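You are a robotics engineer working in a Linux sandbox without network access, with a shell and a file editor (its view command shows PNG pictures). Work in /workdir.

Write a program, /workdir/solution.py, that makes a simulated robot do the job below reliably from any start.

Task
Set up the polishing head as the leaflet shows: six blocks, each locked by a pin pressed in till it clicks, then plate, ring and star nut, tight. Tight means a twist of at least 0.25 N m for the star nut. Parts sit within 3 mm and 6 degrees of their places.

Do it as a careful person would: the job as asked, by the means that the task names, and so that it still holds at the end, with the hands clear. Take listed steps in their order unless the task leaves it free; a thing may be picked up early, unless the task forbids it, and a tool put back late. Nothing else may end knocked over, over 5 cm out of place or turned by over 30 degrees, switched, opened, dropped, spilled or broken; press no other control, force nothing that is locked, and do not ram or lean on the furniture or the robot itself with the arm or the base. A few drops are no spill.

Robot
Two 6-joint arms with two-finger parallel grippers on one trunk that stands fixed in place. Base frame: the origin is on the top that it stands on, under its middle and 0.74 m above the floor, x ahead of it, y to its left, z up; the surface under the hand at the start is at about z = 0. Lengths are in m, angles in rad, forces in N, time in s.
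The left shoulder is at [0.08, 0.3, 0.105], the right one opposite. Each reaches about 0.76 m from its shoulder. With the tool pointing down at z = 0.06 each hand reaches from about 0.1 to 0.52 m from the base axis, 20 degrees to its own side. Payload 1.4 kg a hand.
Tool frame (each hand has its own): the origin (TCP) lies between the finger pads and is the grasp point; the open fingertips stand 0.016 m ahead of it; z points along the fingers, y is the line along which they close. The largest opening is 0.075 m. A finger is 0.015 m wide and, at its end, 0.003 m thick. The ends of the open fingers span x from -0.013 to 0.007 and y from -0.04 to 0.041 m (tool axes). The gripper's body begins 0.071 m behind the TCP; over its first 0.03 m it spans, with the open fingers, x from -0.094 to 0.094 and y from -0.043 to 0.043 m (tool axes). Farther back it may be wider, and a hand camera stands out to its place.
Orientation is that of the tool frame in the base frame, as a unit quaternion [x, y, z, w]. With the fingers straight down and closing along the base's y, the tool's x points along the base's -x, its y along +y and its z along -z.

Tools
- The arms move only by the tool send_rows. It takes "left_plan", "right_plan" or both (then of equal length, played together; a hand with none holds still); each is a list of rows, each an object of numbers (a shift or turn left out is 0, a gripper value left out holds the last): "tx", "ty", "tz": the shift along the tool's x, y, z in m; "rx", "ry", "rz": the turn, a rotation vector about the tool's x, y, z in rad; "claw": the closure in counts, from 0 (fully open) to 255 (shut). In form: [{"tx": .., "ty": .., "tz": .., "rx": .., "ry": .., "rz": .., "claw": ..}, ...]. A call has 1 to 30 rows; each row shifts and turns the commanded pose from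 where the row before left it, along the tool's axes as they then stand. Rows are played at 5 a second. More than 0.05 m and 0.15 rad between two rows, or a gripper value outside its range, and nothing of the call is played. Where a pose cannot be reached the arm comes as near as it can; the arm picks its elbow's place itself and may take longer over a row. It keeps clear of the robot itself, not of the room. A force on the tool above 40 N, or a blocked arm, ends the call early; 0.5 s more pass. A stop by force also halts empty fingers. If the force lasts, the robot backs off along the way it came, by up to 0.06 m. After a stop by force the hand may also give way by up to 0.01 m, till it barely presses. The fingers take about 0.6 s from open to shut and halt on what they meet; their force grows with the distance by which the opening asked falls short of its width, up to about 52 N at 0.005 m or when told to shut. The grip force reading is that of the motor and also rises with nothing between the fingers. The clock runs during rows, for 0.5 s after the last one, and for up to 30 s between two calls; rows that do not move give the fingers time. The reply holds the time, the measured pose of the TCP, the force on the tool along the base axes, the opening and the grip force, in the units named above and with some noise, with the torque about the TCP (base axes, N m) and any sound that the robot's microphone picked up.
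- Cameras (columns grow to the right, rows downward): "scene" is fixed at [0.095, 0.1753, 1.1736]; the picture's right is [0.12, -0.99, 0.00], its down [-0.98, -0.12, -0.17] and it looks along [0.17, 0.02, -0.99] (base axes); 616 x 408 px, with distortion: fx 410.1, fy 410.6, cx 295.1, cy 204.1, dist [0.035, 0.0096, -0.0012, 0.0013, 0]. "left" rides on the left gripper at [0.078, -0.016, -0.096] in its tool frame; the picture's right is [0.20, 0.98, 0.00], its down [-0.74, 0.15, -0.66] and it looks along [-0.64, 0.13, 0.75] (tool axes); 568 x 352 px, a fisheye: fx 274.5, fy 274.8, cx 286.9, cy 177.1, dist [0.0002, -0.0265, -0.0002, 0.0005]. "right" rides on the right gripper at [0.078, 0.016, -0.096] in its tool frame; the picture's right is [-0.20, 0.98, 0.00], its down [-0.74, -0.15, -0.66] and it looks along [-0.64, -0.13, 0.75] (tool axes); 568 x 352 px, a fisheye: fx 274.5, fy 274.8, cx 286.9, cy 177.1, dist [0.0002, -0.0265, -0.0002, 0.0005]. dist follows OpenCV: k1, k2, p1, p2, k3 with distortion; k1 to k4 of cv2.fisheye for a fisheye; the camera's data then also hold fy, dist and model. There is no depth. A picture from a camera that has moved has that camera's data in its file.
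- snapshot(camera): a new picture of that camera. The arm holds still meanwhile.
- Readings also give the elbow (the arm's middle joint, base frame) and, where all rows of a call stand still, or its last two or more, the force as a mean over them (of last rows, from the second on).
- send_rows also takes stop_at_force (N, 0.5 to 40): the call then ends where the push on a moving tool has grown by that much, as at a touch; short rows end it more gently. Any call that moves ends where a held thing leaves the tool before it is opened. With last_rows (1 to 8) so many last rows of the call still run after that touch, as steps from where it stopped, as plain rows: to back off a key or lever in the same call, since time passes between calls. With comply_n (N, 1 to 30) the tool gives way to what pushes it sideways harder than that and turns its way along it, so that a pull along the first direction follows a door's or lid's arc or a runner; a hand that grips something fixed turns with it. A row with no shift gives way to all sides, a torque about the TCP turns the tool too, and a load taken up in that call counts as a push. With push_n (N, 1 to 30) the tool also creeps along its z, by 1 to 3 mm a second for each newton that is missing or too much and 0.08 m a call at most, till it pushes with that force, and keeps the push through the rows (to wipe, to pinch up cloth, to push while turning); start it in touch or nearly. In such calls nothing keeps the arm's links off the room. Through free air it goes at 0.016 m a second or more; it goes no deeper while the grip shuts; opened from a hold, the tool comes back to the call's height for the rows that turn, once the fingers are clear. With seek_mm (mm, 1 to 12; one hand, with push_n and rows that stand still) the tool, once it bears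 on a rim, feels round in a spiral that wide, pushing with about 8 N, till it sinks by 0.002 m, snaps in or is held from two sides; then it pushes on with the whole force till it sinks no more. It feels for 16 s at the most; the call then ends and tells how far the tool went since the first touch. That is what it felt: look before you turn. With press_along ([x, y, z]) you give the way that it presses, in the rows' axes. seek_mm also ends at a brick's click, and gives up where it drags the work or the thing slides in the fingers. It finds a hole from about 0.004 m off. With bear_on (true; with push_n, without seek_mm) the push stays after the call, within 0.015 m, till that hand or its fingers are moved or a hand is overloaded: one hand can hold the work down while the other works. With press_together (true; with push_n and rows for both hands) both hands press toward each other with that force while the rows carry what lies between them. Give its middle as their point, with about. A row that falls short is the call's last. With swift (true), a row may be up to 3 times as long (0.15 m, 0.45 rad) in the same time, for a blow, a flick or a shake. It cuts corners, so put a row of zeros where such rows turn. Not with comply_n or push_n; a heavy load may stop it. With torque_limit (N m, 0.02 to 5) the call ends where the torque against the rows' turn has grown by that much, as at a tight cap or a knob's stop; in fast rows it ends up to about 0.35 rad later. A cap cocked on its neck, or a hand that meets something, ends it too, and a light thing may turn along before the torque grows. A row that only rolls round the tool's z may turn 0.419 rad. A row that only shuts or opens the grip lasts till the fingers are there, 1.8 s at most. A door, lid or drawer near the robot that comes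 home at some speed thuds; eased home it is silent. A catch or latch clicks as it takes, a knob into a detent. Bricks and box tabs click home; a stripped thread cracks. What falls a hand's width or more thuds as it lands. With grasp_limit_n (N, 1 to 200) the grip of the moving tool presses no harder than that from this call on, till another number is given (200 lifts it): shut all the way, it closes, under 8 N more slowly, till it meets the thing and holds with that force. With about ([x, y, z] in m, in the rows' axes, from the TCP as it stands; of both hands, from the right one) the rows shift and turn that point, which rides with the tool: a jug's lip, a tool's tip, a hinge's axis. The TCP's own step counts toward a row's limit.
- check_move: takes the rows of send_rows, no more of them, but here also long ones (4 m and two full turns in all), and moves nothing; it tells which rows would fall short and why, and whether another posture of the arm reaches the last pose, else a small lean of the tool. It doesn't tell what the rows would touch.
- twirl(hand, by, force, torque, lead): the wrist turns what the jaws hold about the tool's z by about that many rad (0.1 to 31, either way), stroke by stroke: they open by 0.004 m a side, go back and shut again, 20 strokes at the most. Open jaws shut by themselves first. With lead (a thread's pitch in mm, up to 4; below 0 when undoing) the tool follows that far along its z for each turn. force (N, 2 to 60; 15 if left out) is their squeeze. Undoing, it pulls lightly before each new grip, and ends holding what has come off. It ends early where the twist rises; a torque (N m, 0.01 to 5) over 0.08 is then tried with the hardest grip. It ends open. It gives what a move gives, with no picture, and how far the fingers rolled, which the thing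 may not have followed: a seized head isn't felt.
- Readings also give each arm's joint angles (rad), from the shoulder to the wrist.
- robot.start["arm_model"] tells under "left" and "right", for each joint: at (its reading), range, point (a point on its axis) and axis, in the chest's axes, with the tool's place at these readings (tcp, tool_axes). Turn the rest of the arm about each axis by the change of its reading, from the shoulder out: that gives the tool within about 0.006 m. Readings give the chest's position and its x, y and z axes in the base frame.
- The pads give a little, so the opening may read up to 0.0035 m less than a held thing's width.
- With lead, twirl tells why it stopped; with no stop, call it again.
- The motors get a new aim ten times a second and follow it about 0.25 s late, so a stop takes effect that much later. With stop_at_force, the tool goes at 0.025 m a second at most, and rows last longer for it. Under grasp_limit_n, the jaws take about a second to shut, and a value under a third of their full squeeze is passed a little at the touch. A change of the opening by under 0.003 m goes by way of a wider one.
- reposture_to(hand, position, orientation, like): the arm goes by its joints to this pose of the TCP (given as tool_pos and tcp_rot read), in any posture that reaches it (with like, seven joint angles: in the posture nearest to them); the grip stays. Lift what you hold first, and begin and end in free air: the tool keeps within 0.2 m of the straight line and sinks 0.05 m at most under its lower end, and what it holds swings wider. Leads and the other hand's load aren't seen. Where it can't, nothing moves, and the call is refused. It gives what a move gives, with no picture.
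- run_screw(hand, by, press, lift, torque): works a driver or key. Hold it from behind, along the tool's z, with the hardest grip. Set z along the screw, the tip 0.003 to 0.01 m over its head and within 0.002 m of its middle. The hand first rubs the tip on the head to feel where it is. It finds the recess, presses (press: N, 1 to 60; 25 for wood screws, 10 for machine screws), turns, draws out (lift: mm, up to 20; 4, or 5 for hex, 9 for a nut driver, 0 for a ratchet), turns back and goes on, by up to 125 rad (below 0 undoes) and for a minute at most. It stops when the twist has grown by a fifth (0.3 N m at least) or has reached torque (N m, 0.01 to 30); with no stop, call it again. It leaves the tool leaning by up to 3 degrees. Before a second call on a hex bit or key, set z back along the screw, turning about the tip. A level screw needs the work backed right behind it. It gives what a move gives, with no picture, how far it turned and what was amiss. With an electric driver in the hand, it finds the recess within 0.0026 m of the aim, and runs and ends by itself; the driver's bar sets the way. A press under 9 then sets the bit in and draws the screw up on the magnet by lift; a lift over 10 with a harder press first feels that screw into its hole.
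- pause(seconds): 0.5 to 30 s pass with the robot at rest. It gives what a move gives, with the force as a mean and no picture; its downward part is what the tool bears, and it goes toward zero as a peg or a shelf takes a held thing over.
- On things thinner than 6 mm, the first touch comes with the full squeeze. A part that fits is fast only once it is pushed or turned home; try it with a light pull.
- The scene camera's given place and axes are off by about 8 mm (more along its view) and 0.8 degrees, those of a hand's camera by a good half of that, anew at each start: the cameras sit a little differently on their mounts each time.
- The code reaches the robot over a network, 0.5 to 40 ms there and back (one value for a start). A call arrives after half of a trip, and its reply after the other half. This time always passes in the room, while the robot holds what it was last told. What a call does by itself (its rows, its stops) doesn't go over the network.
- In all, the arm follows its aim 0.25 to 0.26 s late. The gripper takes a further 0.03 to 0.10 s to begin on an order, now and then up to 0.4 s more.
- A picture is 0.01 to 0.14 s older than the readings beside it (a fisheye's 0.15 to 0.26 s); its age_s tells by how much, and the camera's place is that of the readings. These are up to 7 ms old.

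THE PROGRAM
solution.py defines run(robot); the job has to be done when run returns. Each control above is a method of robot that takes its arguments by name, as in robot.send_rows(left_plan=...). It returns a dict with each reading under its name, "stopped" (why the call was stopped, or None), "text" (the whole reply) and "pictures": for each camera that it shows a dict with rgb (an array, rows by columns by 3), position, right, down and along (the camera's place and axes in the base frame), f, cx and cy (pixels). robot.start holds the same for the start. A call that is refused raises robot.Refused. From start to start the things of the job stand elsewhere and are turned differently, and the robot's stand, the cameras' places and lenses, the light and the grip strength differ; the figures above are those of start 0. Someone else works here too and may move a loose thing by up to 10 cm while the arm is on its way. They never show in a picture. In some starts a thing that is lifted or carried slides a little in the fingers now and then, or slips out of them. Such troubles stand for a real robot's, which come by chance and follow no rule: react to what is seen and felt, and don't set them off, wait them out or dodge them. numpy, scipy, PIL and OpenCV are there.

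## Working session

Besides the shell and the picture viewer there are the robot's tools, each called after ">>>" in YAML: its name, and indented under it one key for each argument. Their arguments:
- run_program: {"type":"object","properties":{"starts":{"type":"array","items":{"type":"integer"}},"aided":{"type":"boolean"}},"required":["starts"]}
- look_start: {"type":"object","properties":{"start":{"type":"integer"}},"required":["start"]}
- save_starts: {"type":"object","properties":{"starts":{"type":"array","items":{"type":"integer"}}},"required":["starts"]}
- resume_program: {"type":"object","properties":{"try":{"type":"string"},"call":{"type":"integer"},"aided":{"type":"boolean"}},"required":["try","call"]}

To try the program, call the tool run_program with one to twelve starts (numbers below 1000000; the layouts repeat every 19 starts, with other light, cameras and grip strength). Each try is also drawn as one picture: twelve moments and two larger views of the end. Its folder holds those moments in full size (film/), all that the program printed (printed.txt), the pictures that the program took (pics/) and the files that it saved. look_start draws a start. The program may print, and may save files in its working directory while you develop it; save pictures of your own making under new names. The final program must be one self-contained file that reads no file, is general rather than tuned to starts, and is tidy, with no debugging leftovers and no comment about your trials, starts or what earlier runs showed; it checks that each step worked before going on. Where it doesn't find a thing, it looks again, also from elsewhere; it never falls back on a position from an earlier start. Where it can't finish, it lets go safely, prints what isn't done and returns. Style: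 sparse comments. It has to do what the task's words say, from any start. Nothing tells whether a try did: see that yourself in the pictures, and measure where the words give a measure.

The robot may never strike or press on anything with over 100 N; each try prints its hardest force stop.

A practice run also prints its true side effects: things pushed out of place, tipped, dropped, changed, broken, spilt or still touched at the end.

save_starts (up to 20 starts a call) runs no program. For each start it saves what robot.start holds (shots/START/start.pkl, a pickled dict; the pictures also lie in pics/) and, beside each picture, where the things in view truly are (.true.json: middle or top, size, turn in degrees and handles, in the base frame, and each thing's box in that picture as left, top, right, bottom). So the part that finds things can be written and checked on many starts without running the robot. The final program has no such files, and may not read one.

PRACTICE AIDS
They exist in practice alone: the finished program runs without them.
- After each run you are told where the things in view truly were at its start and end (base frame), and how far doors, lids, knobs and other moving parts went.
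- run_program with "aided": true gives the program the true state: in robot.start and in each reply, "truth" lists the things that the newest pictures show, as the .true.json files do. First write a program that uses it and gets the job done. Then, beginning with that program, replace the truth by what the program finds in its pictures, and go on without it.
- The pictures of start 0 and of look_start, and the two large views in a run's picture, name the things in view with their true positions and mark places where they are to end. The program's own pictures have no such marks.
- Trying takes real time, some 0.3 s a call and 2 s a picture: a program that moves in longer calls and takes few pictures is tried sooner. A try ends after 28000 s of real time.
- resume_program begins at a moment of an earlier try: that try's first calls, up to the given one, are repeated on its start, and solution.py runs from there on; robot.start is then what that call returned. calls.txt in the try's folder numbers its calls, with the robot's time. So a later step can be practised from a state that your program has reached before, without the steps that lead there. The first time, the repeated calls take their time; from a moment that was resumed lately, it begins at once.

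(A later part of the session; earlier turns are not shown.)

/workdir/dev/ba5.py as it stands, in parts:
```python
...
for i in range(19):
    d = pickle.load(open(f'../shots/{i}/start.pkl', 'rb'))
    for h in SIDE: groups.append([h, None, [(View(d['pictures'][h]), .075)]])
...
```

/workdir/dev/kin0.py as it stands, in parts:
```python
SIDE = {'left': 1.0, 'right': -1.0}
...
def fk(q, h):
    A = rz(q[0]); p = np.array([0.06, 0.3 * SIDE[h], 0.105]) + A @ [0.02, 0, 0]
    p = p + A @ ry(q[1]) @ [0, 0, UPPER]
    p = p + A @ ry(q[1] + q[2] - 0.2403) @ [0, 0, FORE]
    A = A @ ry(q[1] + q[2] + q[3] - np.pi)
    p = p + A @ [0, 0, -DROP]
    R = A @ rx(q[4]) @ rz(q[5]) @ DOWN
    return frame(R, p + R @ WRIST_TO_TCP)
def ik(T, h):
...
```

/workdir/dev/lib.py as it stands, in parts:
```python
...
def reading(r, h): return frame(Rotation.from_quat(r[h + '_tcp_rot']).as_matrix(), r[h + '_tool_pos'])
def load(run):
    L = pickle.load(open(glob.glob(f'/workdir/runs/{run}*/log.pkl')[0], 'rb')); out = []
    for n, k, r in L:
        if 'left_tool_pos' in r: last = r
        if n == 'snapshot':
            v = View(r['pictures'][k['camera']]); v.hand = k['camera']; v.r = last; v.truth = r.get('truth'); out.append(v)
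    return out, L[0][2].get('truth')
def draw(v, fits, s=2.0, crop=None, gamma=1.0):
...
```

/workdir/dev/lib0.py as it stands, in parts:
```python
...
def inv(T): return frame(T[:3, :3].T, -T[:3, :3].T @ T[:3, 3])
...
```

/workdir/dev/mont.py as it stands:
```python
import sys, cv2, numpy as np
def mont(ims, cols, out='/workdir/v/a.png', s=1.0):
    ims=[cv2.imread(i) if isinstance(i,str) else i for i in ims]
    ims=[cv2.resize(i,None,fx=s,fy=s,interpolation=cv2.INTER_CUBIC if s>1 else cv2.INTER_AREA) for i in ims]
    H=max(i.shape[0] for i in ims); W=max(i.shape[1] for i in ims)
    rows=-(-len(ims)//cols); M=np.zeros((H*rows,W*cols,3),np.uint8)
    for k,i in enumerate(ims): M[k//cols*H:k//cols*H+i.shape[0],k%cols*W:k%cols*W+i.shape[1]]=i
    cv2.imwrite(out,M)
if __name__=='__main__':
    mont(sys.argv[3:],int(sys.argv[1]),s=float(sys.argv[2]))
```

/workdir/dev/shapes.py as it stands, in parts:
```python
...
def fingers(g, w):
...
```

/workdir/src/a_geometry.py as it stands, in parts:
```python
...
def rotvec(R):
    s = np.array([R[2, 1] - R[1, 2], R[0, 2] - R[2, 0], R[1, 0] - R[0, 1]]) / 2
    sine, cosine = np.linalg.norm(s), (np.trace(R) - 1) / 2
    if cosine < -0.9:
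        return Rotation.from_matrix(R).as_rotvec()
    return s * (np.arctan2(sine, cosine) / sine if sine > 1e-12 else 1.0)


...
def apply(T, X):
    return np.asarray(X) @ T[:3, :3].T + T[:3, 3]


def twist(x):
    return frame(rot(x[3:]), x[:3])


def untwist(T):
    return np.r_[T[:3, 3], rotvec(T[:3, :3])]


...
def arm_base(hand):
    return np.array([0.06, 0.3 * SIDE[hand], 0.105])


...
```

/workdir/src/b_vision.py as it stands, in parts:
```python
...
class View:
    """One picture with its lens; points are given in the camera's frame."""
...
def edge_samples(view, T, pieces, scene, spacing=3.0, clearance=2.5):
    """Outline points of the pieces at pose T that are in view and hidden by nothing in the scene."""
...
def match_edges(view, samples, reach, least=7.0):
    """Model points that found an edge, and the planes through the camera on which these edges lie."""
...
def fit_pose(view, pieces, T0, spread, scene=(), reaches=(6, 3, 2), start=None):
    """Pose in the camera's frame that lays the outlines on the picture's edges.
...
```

View /workdir/v/a.png

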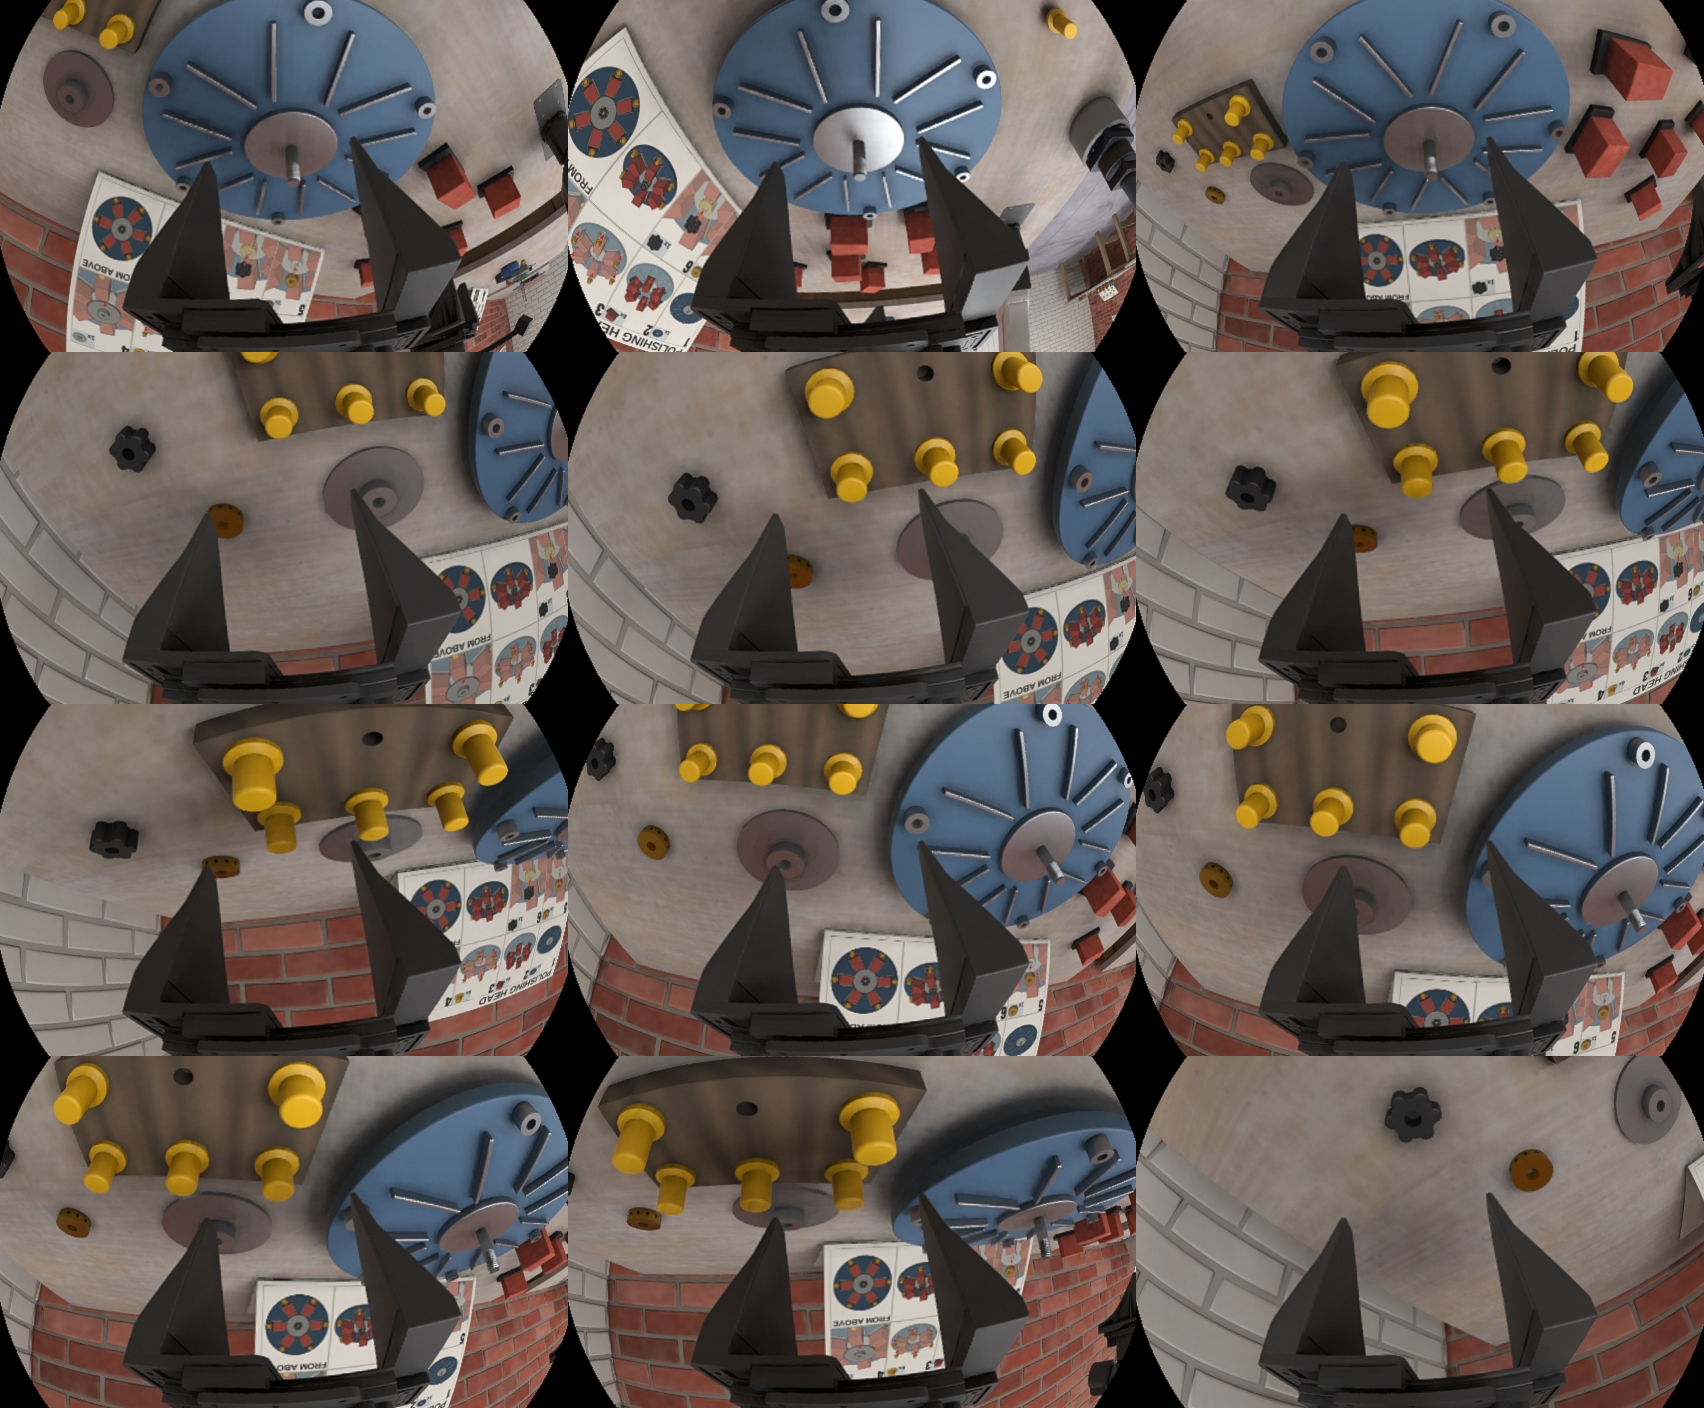

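```bash
cd /workdir/dev; cat > t.py <<'E'
from lib import *
import json
LAY={}
for i in range(19):
    th={}
    for c in ('scene','left','right'):
        for t in json.load(open(f'../shots/{i}/pics/000_{c}.true.json'))['things']: th[(t['name'],tuple(t['centre']))]=t
    th=list(th.values()); LAY[i]=th
    def at(n): return [t for t in th if t['name']==n]
    H=at('polishing head')[0]; c=np.array(H['centre'][:2]); d=lambda p,h:int(np.linalg.norm(np.array(p[:2])-arm_base(h)[:2])*1000)
    dd=lambda p:f"{d(p,'left')}/{d(p,'right')}"
    print(i,'head',c,dd(c),'n',len(at('abrasive block')),len(at('lock pin')))
    a=np.radians(H['yaw'])+np.arange(6)*np.pi/3; u=np.c_[np.cos(a),np.sin(a)]
    print('   sock',*[dd(c+.13*k) for k in u],'| slot',*[d(c+.082*k,'left') for k in u],'| blk',*sorted(d(t['centre'],'left') for t in at('abrasive block')))
    print('   pins',*[dd(t['centre'])+('h' if t['centre'][2]>.019 else '') for t in at('lock pin')],'| prn',*[dd(at(n)[0]['centre']) if at(n) else '-' for n in ('clamp plate','water ring','star nut')])
pickle.dump(LAY,open('lay.pkl','wb'))
vs,_=load('004')
V=[v for v in vs[38:50] if v.hand=='right']
print([v.r['right_grip_width'] for v in V])
mont([cv2.resize((255*(v.rgb[120:330,110:480,::-1]/255)**.55).astype(np.uint8),None,fx=2.4,fy=2.4,interpolation=cv2.INTER_CUBIC) for v in (V[0],V[2],V[4],V[5])],2)
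E
python3 t.py
```

```text
0 head [0.336 0.141] 318/520 n 6 6
   sock 407/423 448/551 391/641 266/628 189/520 288/403 | slot 371 400 360 279 236 293 | blk 183 199 334 352 367 438
   pins 388/258h 432/205h 670/233 423/271h 464/221h 608/259 | prn 579/410 677/412 721/344
1 head [0.359 0.152] 333/541 n 6 6
   sock 283/646 203/533 298/421 419/451 463/579 408/665 | slot 296 251 305 384 415 377 | blk 136 211 271 379 403 505
   pins 416/321h 466/288h 430/203 441/363h 488/334h 642/330 | prn 592/461 672/570 728/375
2 head [ 0.294 -0.006] 385/375 n 6 4
   sock 491/280 509/409 428/496 298/487 266/385 383/263 | slot 450 463 408 327 309 379 | blk 171 187 218 334 358 435
   pins 589/205h 598/258h 651/265h 705/282h | prn 649/383 783/407 802/290
3 head [0.34 0.15] 317/530 n 6 6
   sock 395/425 447/549 401/647 280/644 187/541 272/419 | slot 363 399 367 288 235 283 | blk 136 275 284 377 401 422
   pins 308/294 443/287h 351/296 421/363h 467/329h 515/300h | prn 526/438 601/375 664/334
4 head [0.389 0.146] 363/554 n 6 6
   sock 429/451 492/576 454/672 336/666 235/561 301/441 | slot 401 444 418 341 282 319 | blk 171 219 256 400 410 485
   pins 457/310h 502/273h 373/227 490/349h 532/317h 576/292h | prn 548/450 696/424 664/271
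5 head [0.356 0.135] 338/526 n 6 6
   sock 424/431 468/559 414/648 289/633 209/523 303/408 | slot 389 420 382 301 257 310 | blk 160 241 264 418 447 535
   pins 418/327h 462/286h 470/143 453/362h 494/325h 537/293h | prn 558/402 705/447 698/363
6 head [0.295 0.094] 312/458 n 6 5
   sock 398/342 442/460 388/567 264/580 182/492 279/363 | slot 363 394 357 276 230 285 | blk 210 267 334 351 429 462
   pins 458/277h 507/243h 536/523 531/290h 624/329 | prn 628/441 665/291 774/489
7 head [0.34  0.082] 354/473 n 6 6
   sock 448/378 483/506 419/595 291/582 227/475 331/357 | slot 411 436 391 310 274 334 | blk 139 216 277 386 451 468
   pins 358/248 410/193 609/141 488/301h 536/277h 586/261h | prn 601/448 665/398 617/320
8 head [0.34 0.1 ] 344/488 n 6 6
   sock 432/388 473/516 415/608 288/599 215/494 313/374 | slot 397 425 385 303 262 318 | blk 137 171 332 343 433 521
   pins 354/270 486/177 635/151 474/329h 520/298h 683/302 | prn 579/404 714/445 710/211
9 head [0.305 0.106] 312/474 n 6 6
   sock 403/366 441/489 383/589 257/591 183/493 286/368 | slot 367 394 353 272 231 289 | blk 162 211 240 354 406 419
   pins 449/236h 486/183h 525/131h 505/323 587/330 562/158h | prn 612/448 742/496 707/404
10 head [ 0.335 -0.025] 425/388 n 6 6
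   sock 531/310 549/440 466/515 337/489 306/376 422/265 | slot 491 503 447 366 349 419 | blk 154 230 320 336 339 489
   pins 549/221h 447/176 651/203h 571/271h 620/259h 670/257h | prn 655/361 786/371 790/292
11 head [0.384 0.039] 416/468 n 6 6
   sock 509/387 544/517 476/595 347/568 288/453 390/345 | slot 472 497 450 368 335 395 | blk 187 188 292 326 439 509
   pins 479/203h 532/178h 649/186 566/359 542/229h 628/324 | prn 679/441 768/416 849/379
12 head [0.352 0.144] 331/531 n 6 6
   sock 217/483 340/401 441/476 453/604 369/661 240/609 | slot 257 331 399 407 350 269 | blk 250 272 350 368 420 496
   pins 476/235 321/285 444/182 498/382h 533/345h 571/312h | prn 598/482 666/401 710/345
13 head [0.303 0.253] 247/604 n 6 5
   sock 291/482 370/592 360/706 267/728 139/642 161/513 | slot 268 324 317 252 175 187 | blk 171 283 334 341 457 571
   pins 338/421h 420/331h 380/449h 414/407h 454/367h | prn 508/515 535/408 484/257
14 head [0.291 0.147] 277/503 n 6 6
   sock 363/390 406/511 356/615 234/622 147/527 245/401 | slot 328 359 323 243 195 250 | blk 151 285 305 372 426 427
   pins 333/272 403/206 414/235 436/364h 481/330h 641/286 | prn 575/411 719/469 747/352
15 head [0.346 0.157] 319/539 n 6 6
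   sock 393/432 449/556 407/655 288/653 190/552 268/430 | slot 362 401 372 293 238 281 | blk 183 271 309 420 439 470
   pins 370/267h 415/213h 461/159h 406/275h 447/223h 489/173h | prn 511/422 649/476 595/316
16 head [ 0.304 -0.053] 429/347 n 6 6
   sock 373/269 500/224 558/339 512/449 389/473 299/399 | slot 389 471 510 479 399 347 | blk 125 214 220 282 404 416
   pins 441/159 674/228h 690/130 633/271h 685/280h 818/293 | prn 745/424 864/419 870/308
17 head [0.309 0.115] 310/483 n 5 6
   sock 395/372 440/494 387/597 263/602 180/507 275/381 | slot 361 392 355 274 228 282 | blk 114 228 255 358 385
   pins 426/252h 479/220h 400/200 437/295h 489/268h 542/248h | prn 575/384 640/176 722/326
18 head [0.34 0.15] 317/530 n 6 6
   sock 395/425 447/549 401/647 280/644 187/541 272/419 | slot 363 399 367 288 235 283 | blk 218 241 331 357 452 556
   pins 388/340h 311/298 482/261h 459/425 493/387 507/306h | prn 577/499 663/434 686/360
[0.057, 0.0401, 0.0219, 0.01, 0.0, 0.0749]
```

View /workdir/v/a.png

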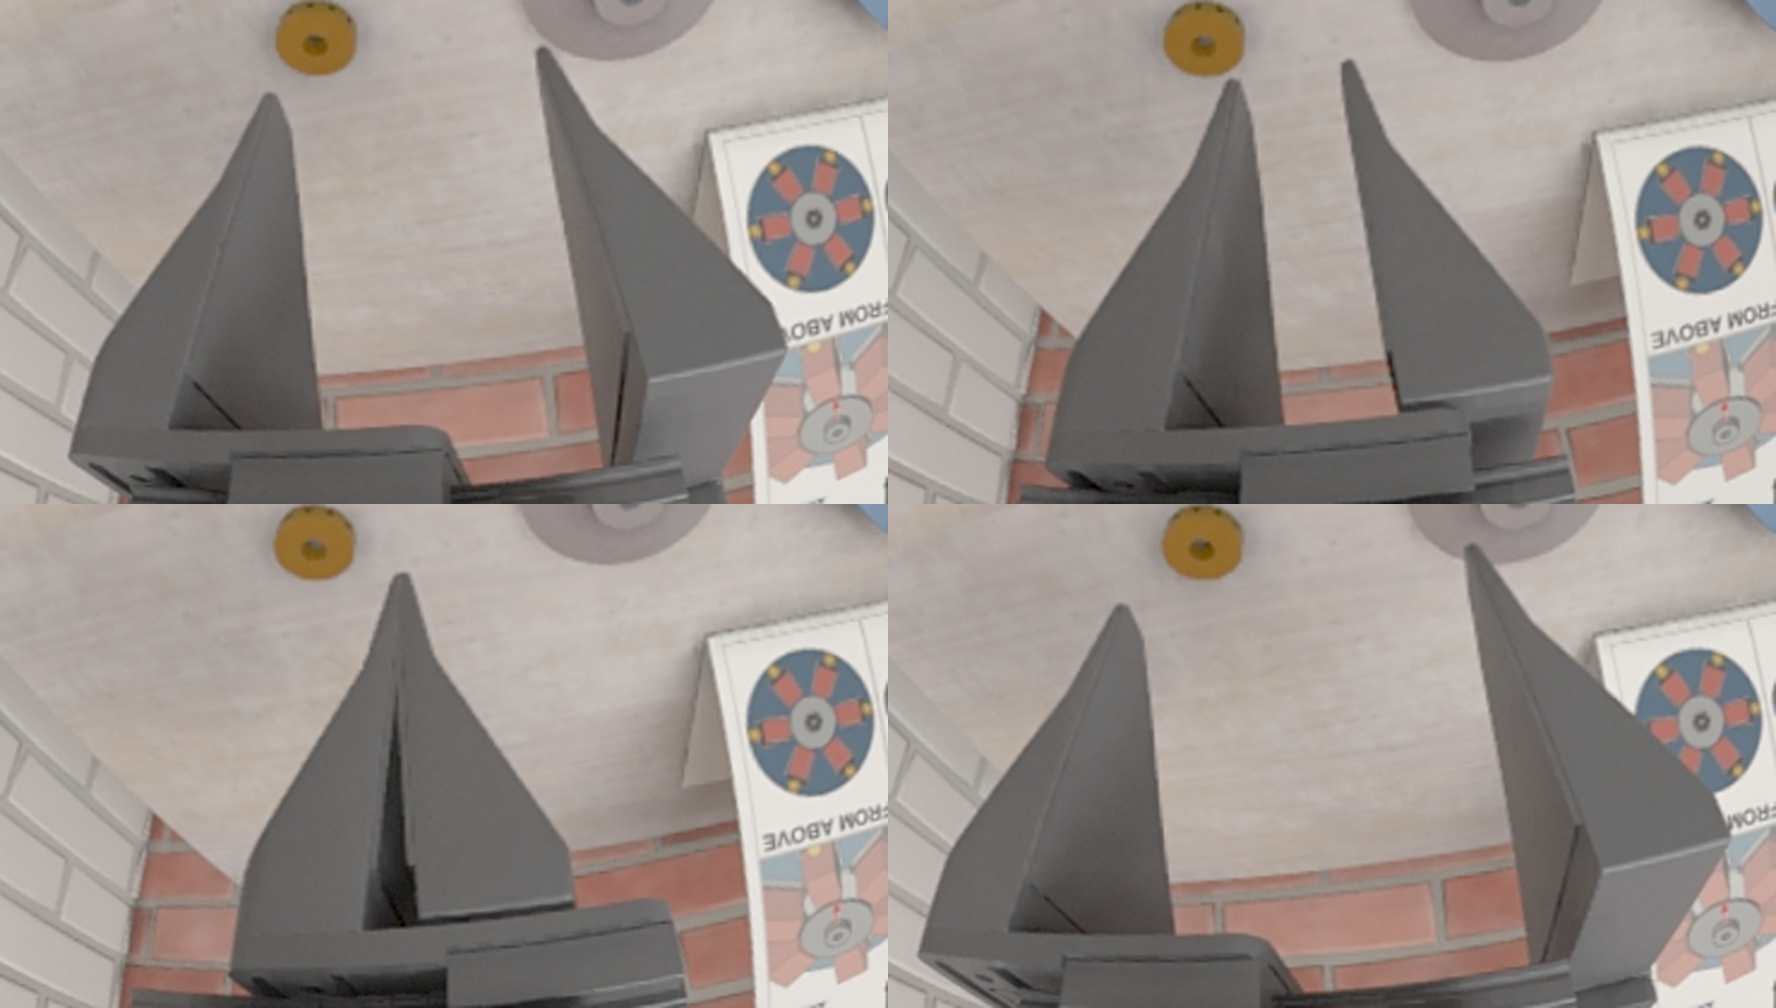

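```bash
cd /workdir/dev; cat > t.py <<'E'
from lib import *
L = pickle.load(open('../runs/007_start10/log.pkl','rb'))
def J(r,h):
    q=r[h+'_joint angles']; s=SIDE[h]; return np.array([-s*q[0],q[1],q[3],q[4],s*(q[5]-np.pi/2),s*q[6]])
q0=None
for n,k,r in L:
    if 'left_tool_pos' in r: last=r
    if 'qcmd' in r:
        q=ik(reading(last,'left'),'left')
        if q0 is None: q0=r['qcmd']
        print(np.degrees(r['qcmd']-q0).round(1), np.degrees(r['qcmd']-q).round(2), last['left_ft_force'])
print(last['text'])
E
python3 t.py
```

```text
[0. 0. 0. 0. 0. 0.] [-0.29  0.07 -0.2  -0.07  0.44  0.71] [0.4, -0.6, -1.0]
[ 0.2  0.5 -0.5  0.5  0.5  0.5] [-0.16  0.52 -0.72  0.55  0.74  0.62] [-1.9, 2.6, -1.2]
[ 0.5  1.  -1.   1.   1.   1. ] [ 0.04  0.8  -0.61  0.32  0.58  0.57] [-3.2, 3.9, -2.6]
[ 0.7  1.5 -1.5  1.5  1.5  1.5] [ 0.23  1.   -0.9   0.48  0.49  0.65] [-4.2, 3.5, -2.1]
[ 1.  2. -2.  2.  2.  2.] [ 0.3   1.16 -1.18  0.73  0.79  0.83] [-4.6, 3.8, -2.9]
[ 0.7  1.5 -1.5  1.5  1.5  1.5] [ 0.08  0.66 -0.51  0.13  0.38  0.34] [-3.5, 4.9, -3.6]
[ 0.5  1.  -1.   1.   1.   1. ] [ 0.03  0.23 -0.08 -0.23 -0.08 -0.15] [-1.1, 0.7, -0.4]
[ 0.2  0.5 -0.5  0.5  0.5  0.5] [-0.16 -0.3   0.55 -0.87 -0.42 -0.47] [0.1, -1.1, 0.1]
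[0. 0. 0. 0. 0. 0.] [-0.37 -0.83  1.04 -0.96 -0.69 -0.62] [2.4, -2.7, 1.6]
[-0.2 -0.5  0.5 -0.5 -0.5 -0.5] [-0.37 -1.18  1.32 -1.11 -0.4  -0.56] [3.2, -3.3, 2.7]
[-0.5 -1.   1.  -1.  -1.  -1. ] [-0.4  -1.43  0.69 -0.88 -0.68 -0.68] [3.6, -3.5, 1.2]
[-0.7 -1.5  1.5 -1.5 -1.5 -1.5] [-0.42 -1.47  1.01 -0.98 -0.33 -0.6 ] [4.1, -4.0, 1.5]
[-1. -2.  2. -2. -2. -2.] [-0.27 -1.61  1.17 -0.92 -0.72 -0.48] [4.4, -4.0, 2.6]
[-1.2 -2.5  2.5 -2.5 -2.5 -2.5] [-0.31 -1.64  1.14 -1.05 -0.58 -0.59] [2.3, -3.6, 1.8]
[-1. -2.  2. -2. -2. -2.] [-0.11 -1.14  0.62 -0.54 -0.08 -0.09] [1.4, -2.3, 1.2]
[-0.7 -1.5  1.5 -1.5 -1.5 -1.5] [-0.13 -0.64  0.03 -0.    0.34  0.32] [1.4, -0.7, -0.2]
[-0.5 -1.   1.  -1.  -1.  -1. ] [ 0.02 -0.21 -0.39  0.44  0.76  0.93] [-0.6, 0.5, -1.1]
[-0.2 -0.5  0.5 -0.5 -0.5 -0.5] [ 0.24  0.36 -1.01  0.78  0.5   0.52] [-2.4, 2.4, -1.8]
[0. 0. 0. 0. 0. 0.] [ 0.33  0.8  -1.35  0.96  0.85  0.83] [-2.8, 3.6, -3.1]
[ 0.2  0.5 -0.5  0.5  0.5  0.5] [ 0.46  1.04 -0.91  0.45  0.66  0.48] [-5.0, 3.7, -2.3]
[ 0.5  1.  -1.   1.   1.   1. ] [ 0.48  1.01 -0.92  0.61  0.41  0.3 ] [-5.2, 4.1, -3.0]
[ 0.7  1.5 -1.5  1.5  1.5  1.5] [ 0.35  1.25 -1.28  0.81  0.37  0.55] [-3.1, 4.2, -2.4]
t: 114.9
left_tool_pos: [0.3325, 0.3021, 0.1463]
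left_tcp_rot: [-0.004, 0.999, 0.002, 0.051]
left_ft_force: [-0.2, -1.4, 0.3]
left_mean force: [0.26, -0.24, -0.45]
left_torque: [-0.02, -0.04, -0.03]
left_grip_width: 0.0751
left_grip_force: 0.2
left_joint angles: [-0.005, 0.079, 0.0, 1.646, 1.314, 1.574, 0.002]
left_elbow: [0.1005, 0.2985, 0.3701]
right_tool_pos: [0.3611, -0.3812, 0.0152]
right_tcp_rot: [0.003, 1.0, -0.008, 0.01]
right_ft_force: [0.0, 0.5, 8.2]
right_mean force: [-0.19, 0.53, 9.32]
right_torque: [-0.03, 0.04, -0.03]
right_grip_width: 0.0
right_grip_force: 37.4
right_joint angles: [-0.227, 0.372, 0.0, 1.826, 0.923, 1.581, -0.222]
right_elbow: [0.1715, -0.3255, 0.3509]
right joints allow a turn about the tool's z of: [2.443, -1.92]
chest position: [-0.0001, 0.0, 0.1048]
chest axes: [[1.0, 0.0, 0.0001], [0.0, 1.0, -0.0001], [-0.0001, 0.0001, 1.0]]
```

```bash
cd /workdir/dev; cat > ba6.py <<'E'
from shapes import *
sp = np.array([.004] * 3 + [.008] * 3); W = np.diag(sp ** -2.)
groups = []
for i in range(19):
    d = pickle.load(open(f'../shots/{i}/start.pkl', 'rb'))
    for h in SIDE:
        v = View(d['pictures'][h]); groups.append([inv(v.given) @ reading(d, h), None, [(v, .075)]])
vs, _ = load('004')
for h in SIDE:
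    V = [v for v in vs[38:50] if v.hand == h]
    groups.append([inv(V[0].given) @ reading(V[0].r, h), None, [(v, round(v.r[h + '_grip_width'], 4)) for v in V]])
G0 = dict(xf=6., xf2=6., zt=16., xb0=-4., t0=2., y0=0., z1=-8., xb1=-18., t1=6., z2=-28., xb2=-31., t2=12., z3=-50., xb3=-46., t3=21., y3=3.)
g = dict(G0); free = [k for k in g if k not in ('z2', 'z3')]
for G in groups: G[1] = fit_pose(G[2][-1][0], fingers(g, .075), G[0], sp, (), (25, 18, 12, 8)).T
for reach in (8, 6, 5, 4, 3, 3, 2, 2, 2, 2, 2):
    A = np.eye(len(free)) * .05; b = .05 * np.array([g[k] - G0[k] for k in free]); cache = {}; keep = []; R = []
    for G in groups:
        T = G[1]; Js, Jgs, rs = [], [], []
        for v, w in G[2]:
            if w not in cache: cache[w] = (fingers(g, w), [fingers({**g, k: g[k] + .01}, w) for k in free])
            P, Ps = cache[w]; S = edge_samples(v, T, P, [], 1.); found, planes = match_edges(v, S, reach); planes = planes[found]
            def pts(Q): return np.vstack([Q[k].points[P[k].last[0]] * P[k].last[2][:, None] + Q[k].points[P[k].last[1]] * (1 - P[k].last[2][:, None]) for k in range(len(P))])[S.index][found]
            X = pts(P); Y = apply(T, X); gain = v.f[0] / np.linalg.norm(Y, axis=1); loc = planes @ T[:3, :3]
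            rs.append((planes * Y).sum(1) * gain); Js.append(np.c_[loc, np.cross(X, loc)] * gain[:, None]); Jgs.append(np.stack([((pts(Q) - X) * loc).sum(1) * gain / .01 for Q in Ps], 1))
        r, J, Jg = np.concatenate(rs), np.vstack(Js), np.vstack(Jgs); sc = max(.45, reach / 3.5); w = .1 / sc ** 2 / (1 + (r / sc) ** 2) ** 1.5
        Hi = np.linalg.inv(J.T @ (J * w[:, None]) + W); B = Jg.T @ (J * w[:, None]); c = J.T @ (w * r) + W @ untwist(inv(G[0]) @ T)
        A += Jg.T @ (Jg * w[:, None]) - B @ Hi @ B.T; b += Jg.T @ (w * r) - B @ Hi @ c; keep.append((Hi, B, c)); R.append(r)
    x = -np.linalg.solve(A, b)
    for k, d in zip(free, x): g[k] += d
    for G, (Hi, B, c) in zip(groups, keep): G[1] = G[1] @ twist(-Hi @ (c + B.T @ x))
print({k: round(float(v), 2) for k, v in g.items()}, np.median(abs(np.concatenate(R))), np.mean(abs(np.concatenate(R)) < .9), np.sqrt(np.diag(np.linalg.inv(A))).round(2))
E = np.array([untwist(inv(G[0]) @ G[1]) * ([1000] * 3 + [57.3] * 3) for G in groups]); print(E[:38].mean(0), E[:38].std(0), E[0:38:2].mean(0), E[1:38:2].mean(0))
for G, e in zip(groups[-2:], E[-2:]):
    print('shared', e, untwist(G[0] @ inv(G[1])) * ([1000] * 3 + [57.3] * 3))
    for v, w in G[2]:
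        f = fit_pose(v, fingers(g, w), G[0], sp, (), (4, 2, 2), start=G[1]); print(w, untwist(inv(G[0]) @ f.T) * ([1000] * 3 + [57.3] * 3), f.share)
ims=[]
for v, w in (groups[-1][2][-1],groups[-1][2][3]):
    f = fit_pose(v, fingers(g, w), groups[-1][1], sp, (), (2,)); ims.append(draw(v, [f], 4, None, .55)[500:1320, 450:1900])
mont(ims, 1)
E
time python3 ba6.py
```

```text
{'xf': 6.89, 'xf2': 6.55, 'zt': 4.29, 'xb0': -3.3, 't0': 2.58, 'y0': -0.63, 'z1': -6.52, 'xb1': -16.02, 't1': 3.79, 'z2': -28.0, 'xb2': -34.72, 't2': 9.42, 'z3': -50.0, 'xb3': -53.75, 't3': 18.98, 'y3': 2.89} 0.19061960050098686 0.8879729444092158 [0.61 0.65 0.23 0.65 0.11 0.07 0.23 0.64 0.08 0.63 0.11 0.68 0.2  0.1 ]
[-0.017 -0.651  9.226  0.133  0.013  0.032] [3.857 3.272 4.237 0.232 0.174 0.166] [-0.449 -0.357  8.517  0.121 -0.029 -0.029] [ 0.414 -0.945  9.936  0.144  0.054  0.094]
shared [0.151 1.355 6.608 0.247 0.093 0.239] [-2.098  3.915 -5.078 -0.141  0.325 -0.034]
0.057 [0.208 1.298 6.423 0.239 0.14  0.211] 0.8546511627906976
0.04 [0.417 1.337 6.194 0.215 0.108 0.293] 0.8546511627906976
0.0219 [ 1.216  1.211  4.944  0.077 -0.035  0.236] 0.8278145695364238
0.0103 [1.309 1.142 4.822 0.159 0.    0.342] 0.8486842105263158
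0.0 [ 1.372  0.912  2.608  0.307 -0.122 -0.058] 0.7012987012987013
0.0751 [-0.027  1.242  6.703  0.197  0.206  0.049] 0.8538011695906432
shared [-5.369 -5.306 12.467  0.614  0.153  0.642] [  1.944   3.353 -13.606  -0.025   0.898  -0.068]
0.057 [-5.337 -5.354 12.249  0.389  0.039  0.294] 0.8490566037735849
0.0401 [-5.085 -5.257 11.897  0.392  0.065  0.262] 0.8375
0.0219 [-2.244 -4.423  7.596  0.352 -0.035  0.051] 0.8843537414965986
0.01 [ 0.372 -3.791  4.069  0.547 -0.136  0.311] 0.8589743589743589
0.0 [ 1.17  -2.967  1.819 -0.05  -0.025  0.002] 0.618421052631579
0.0749 [-5.35  -5.345 12.292  0.26   0.109  0.216] 0.8860759493670886
real	0m17.603s
user	0m16.505s
sys	0m1.027s
```

View /workdir/v/a.png

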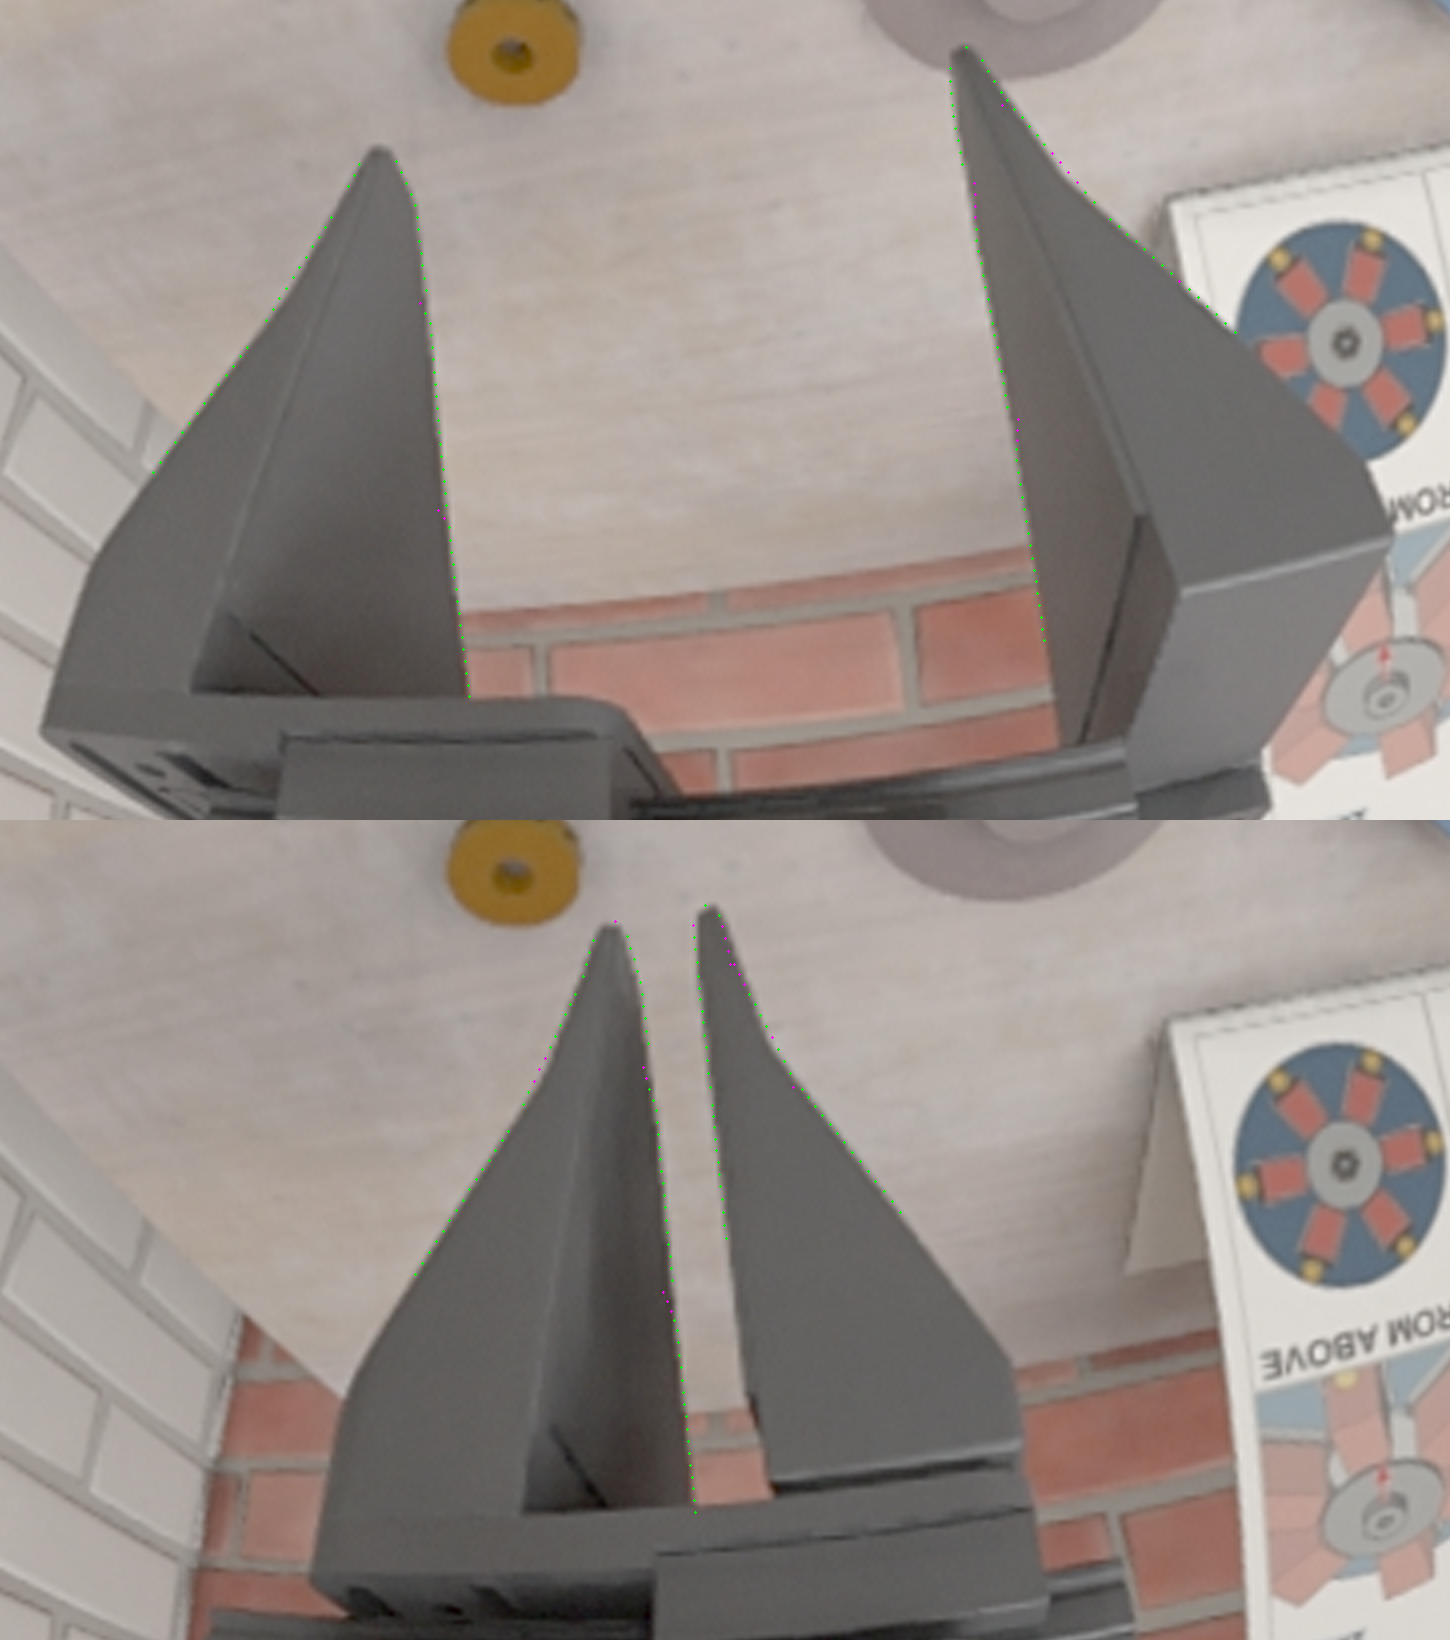

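```bash
cd /workdir/dev; python3 - <<'E'
s=open('ba6.py').read()
s=s.replace("G0 = dict(xf=6., xf2=6., zt=16., xb0=-4., t0=2., y0=0., z1=-8., xb1=-18., t1=6., z2=-28., xb2=-31., t2=12., z3=-50., xb3=-46., t3=21., y3=3.)",
"""G0 = dict(xf=6.9, xf2=6.5, zt=13.5, xb0=-3.3, t0=2.5, y0=-.6, z1=4., xb1=-14., t1=3.6, z2=-6., xb2=-23., t2=5., z3=-41., xb3=-53.7, t3=19., y3=2.9)
_f = fingers
def fingers(g, w):
    P = _f(g, w)
    for p in P: p.above = -.039
    return P""").replace("('z2', 'z3')","('z3',)").replace("(25, 18, 12, 8)","(25, 18, 12, 8, 4, 3)").replace("(8, 6, 5, 4, 3, 3, 2, 2, 2, 2, 2)","(3, 3, 2, 2, 2, 2, 2)")
open('ba6.py','w').write(s)
E
python3 ba6.py
cat > t.py <<'E'
from lib import *
L = pickle.load(open('../runs/007_start10/log.pkl','rb'))
def jac(q,h):
    T=fk(q,h); J=[]
    for k in range(6):
        U=fk(q+1e-5*np.eye(6)[k],h); J.append(np.r_[U[:3,3]-T[:3,3],rotvec(U[:3,:3]@T[:3,:3].T)]/1e-5)
    return np.array(J).T
X=[];Y=[]
for n,k,r in L:
    if 'left_tool_pos' in r: last=r
    if 'qcmd' in r:
        q=ik(reading(last,'left'),'left'); X.append(r['qcmd']-q); Y.append(jac(q,'left').T@np.r_[last['left_mean force'],last['left_torque']])
X=np.array(X);Y=np.array(Y)
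for j in range(6):
    p=np.polyfit(X[:,j],Y[:,j],1); print(j,p,np.std(Y[:,j]-np.polyval(p,X[:,j])),np.std(Y[:,j]))
print(list(last))
E
python3 t.py
```

```text
{'xf': 6.51, 'xf2': 5.44, 'zt': 13.42, 'xb0': -3.46, 't0': 1.95, 'y0': -0.65, 'z1': 6.49, 'xb1': -12.11, 't1': 4.5, 'z2': -3.8, 'xb2': -22.24, 't2': 3.88, 'z3': -41.0, 'xb3': -55.42, 't3': 19.75, 'y3': 3.32} 0.1625320284193113 0.8759192748417992 [0.61 0.65 0.64 0.66 0.17 0.07 0.64 0.65 0.09 0.64 0.63 0.1  0.86 0.32 0.1 ]
[ 0.118 -0.631  0.117  0.134  0.014  0.035] [3.866 3.283 4.248 0.252 0.154 0.17 ] [-0.308 -0.28  -0.594  0.223 -0.026 -0.035] [ 0.545 -0.982  0.829  0.046  0.055  0.104]
shared [ 0.277  1.531 -2.619  0.444  0.294  0.414] [-2.746 -2.56   1.97  -0.379  0.554 -0.067]
0.057 [ 0.232  1.481 -2.633  0.401  0.169  0.304] 0.84
0.04 [ 0.122  1.612 -2.441  0.355  0.101  0.44 ] 0.8546511627906976
0.0219 [ 0.358  1.551 -2.781  0.24   0.134  0.253] 0.8051948051948052
0.0103 [-1.491  1.989 -0.21   0.35   0.097  0.48 ] 0.7876712328767124
0.0 [-2.128  2.181 -2.25   0.238 -0.015 -0.024] 0.6621621621621622
0.0751 [ 0.038  1.316 -2.412  0.288  0.2    0.001] 0.8245614035087719
shared [-5.325 -5.345  3.334  0.4    0.276  0.481] [ 2.651 -2.997 -6.689 -0.189  0.654 -0.069]
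0.057 [-5.415 -5.476  3.364  0.284  0.043  0.197] 0.8375
0.0401 [-5.581 -5.547  3.581  0.363  0.055  0.156] 0.8490566037735849
0.0219 [-3.543 -4.878  0.399  0.293  0.068  0.051] 0.8707482993197279
0.01 [-2.126 -4.523 -1.51   0.404  0.057  0.167] 0.87248322147651
0.0 [-3.215 -4.543 -2.177  0.126  0.044 -0.027] 0.7066666666666667
0.0749 [-5.281 -5.43   3.271  0.161  0.129  0.185] 0.8650306748466258
0 [-43.676  -0.012] 0.08658495605303303 0.23526948465138775
1 [27.07   0.203] 0.14804986406978585 0.489860986094807
2 [-87.621   0.157] 0.4878152885754641 1.4343483308915719
3 [72.684  0.28 ] 0.4681366306875676 1.0133526484798294
4 [-10.821   0.022] 0.07159357106860498 0.1234248911689342
5 [-4.044 -0.002] 0.028499546140513327 0.048469796704692064
['stopped', 'text', 't', 'left_tool_pos', 'left_tcp_rot', 'left_ft_force', 'left_mean force', 'left_torque', 'left_grip_width', 'left_grip_force', 'left_joint angles', 'left_elbow', 'right_tool_pos', 'right_tcp_rot', 'right_ft_force', 'right_mean force', 'right_torque', 'right_grip_width', 'right_grip_force', 'right_joint angles', 'right_elbow', "right joints allow a turn about the tool's z of", 'chest position', 'chest axes', 'truth', 'pictures']
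```

```bash
cd /workdir/dev; for r in 003 004 005; do ls ../runs/$r*/pics/*.png | wc -l; done; python3 mont.py 6 0.5 $(ls ../runs/004*/pics/*.png | sed -n '30,70p') $(ls ../runs/005*/pics/*.png | sed -n '4,22p')
```

```text
16
60
48
```

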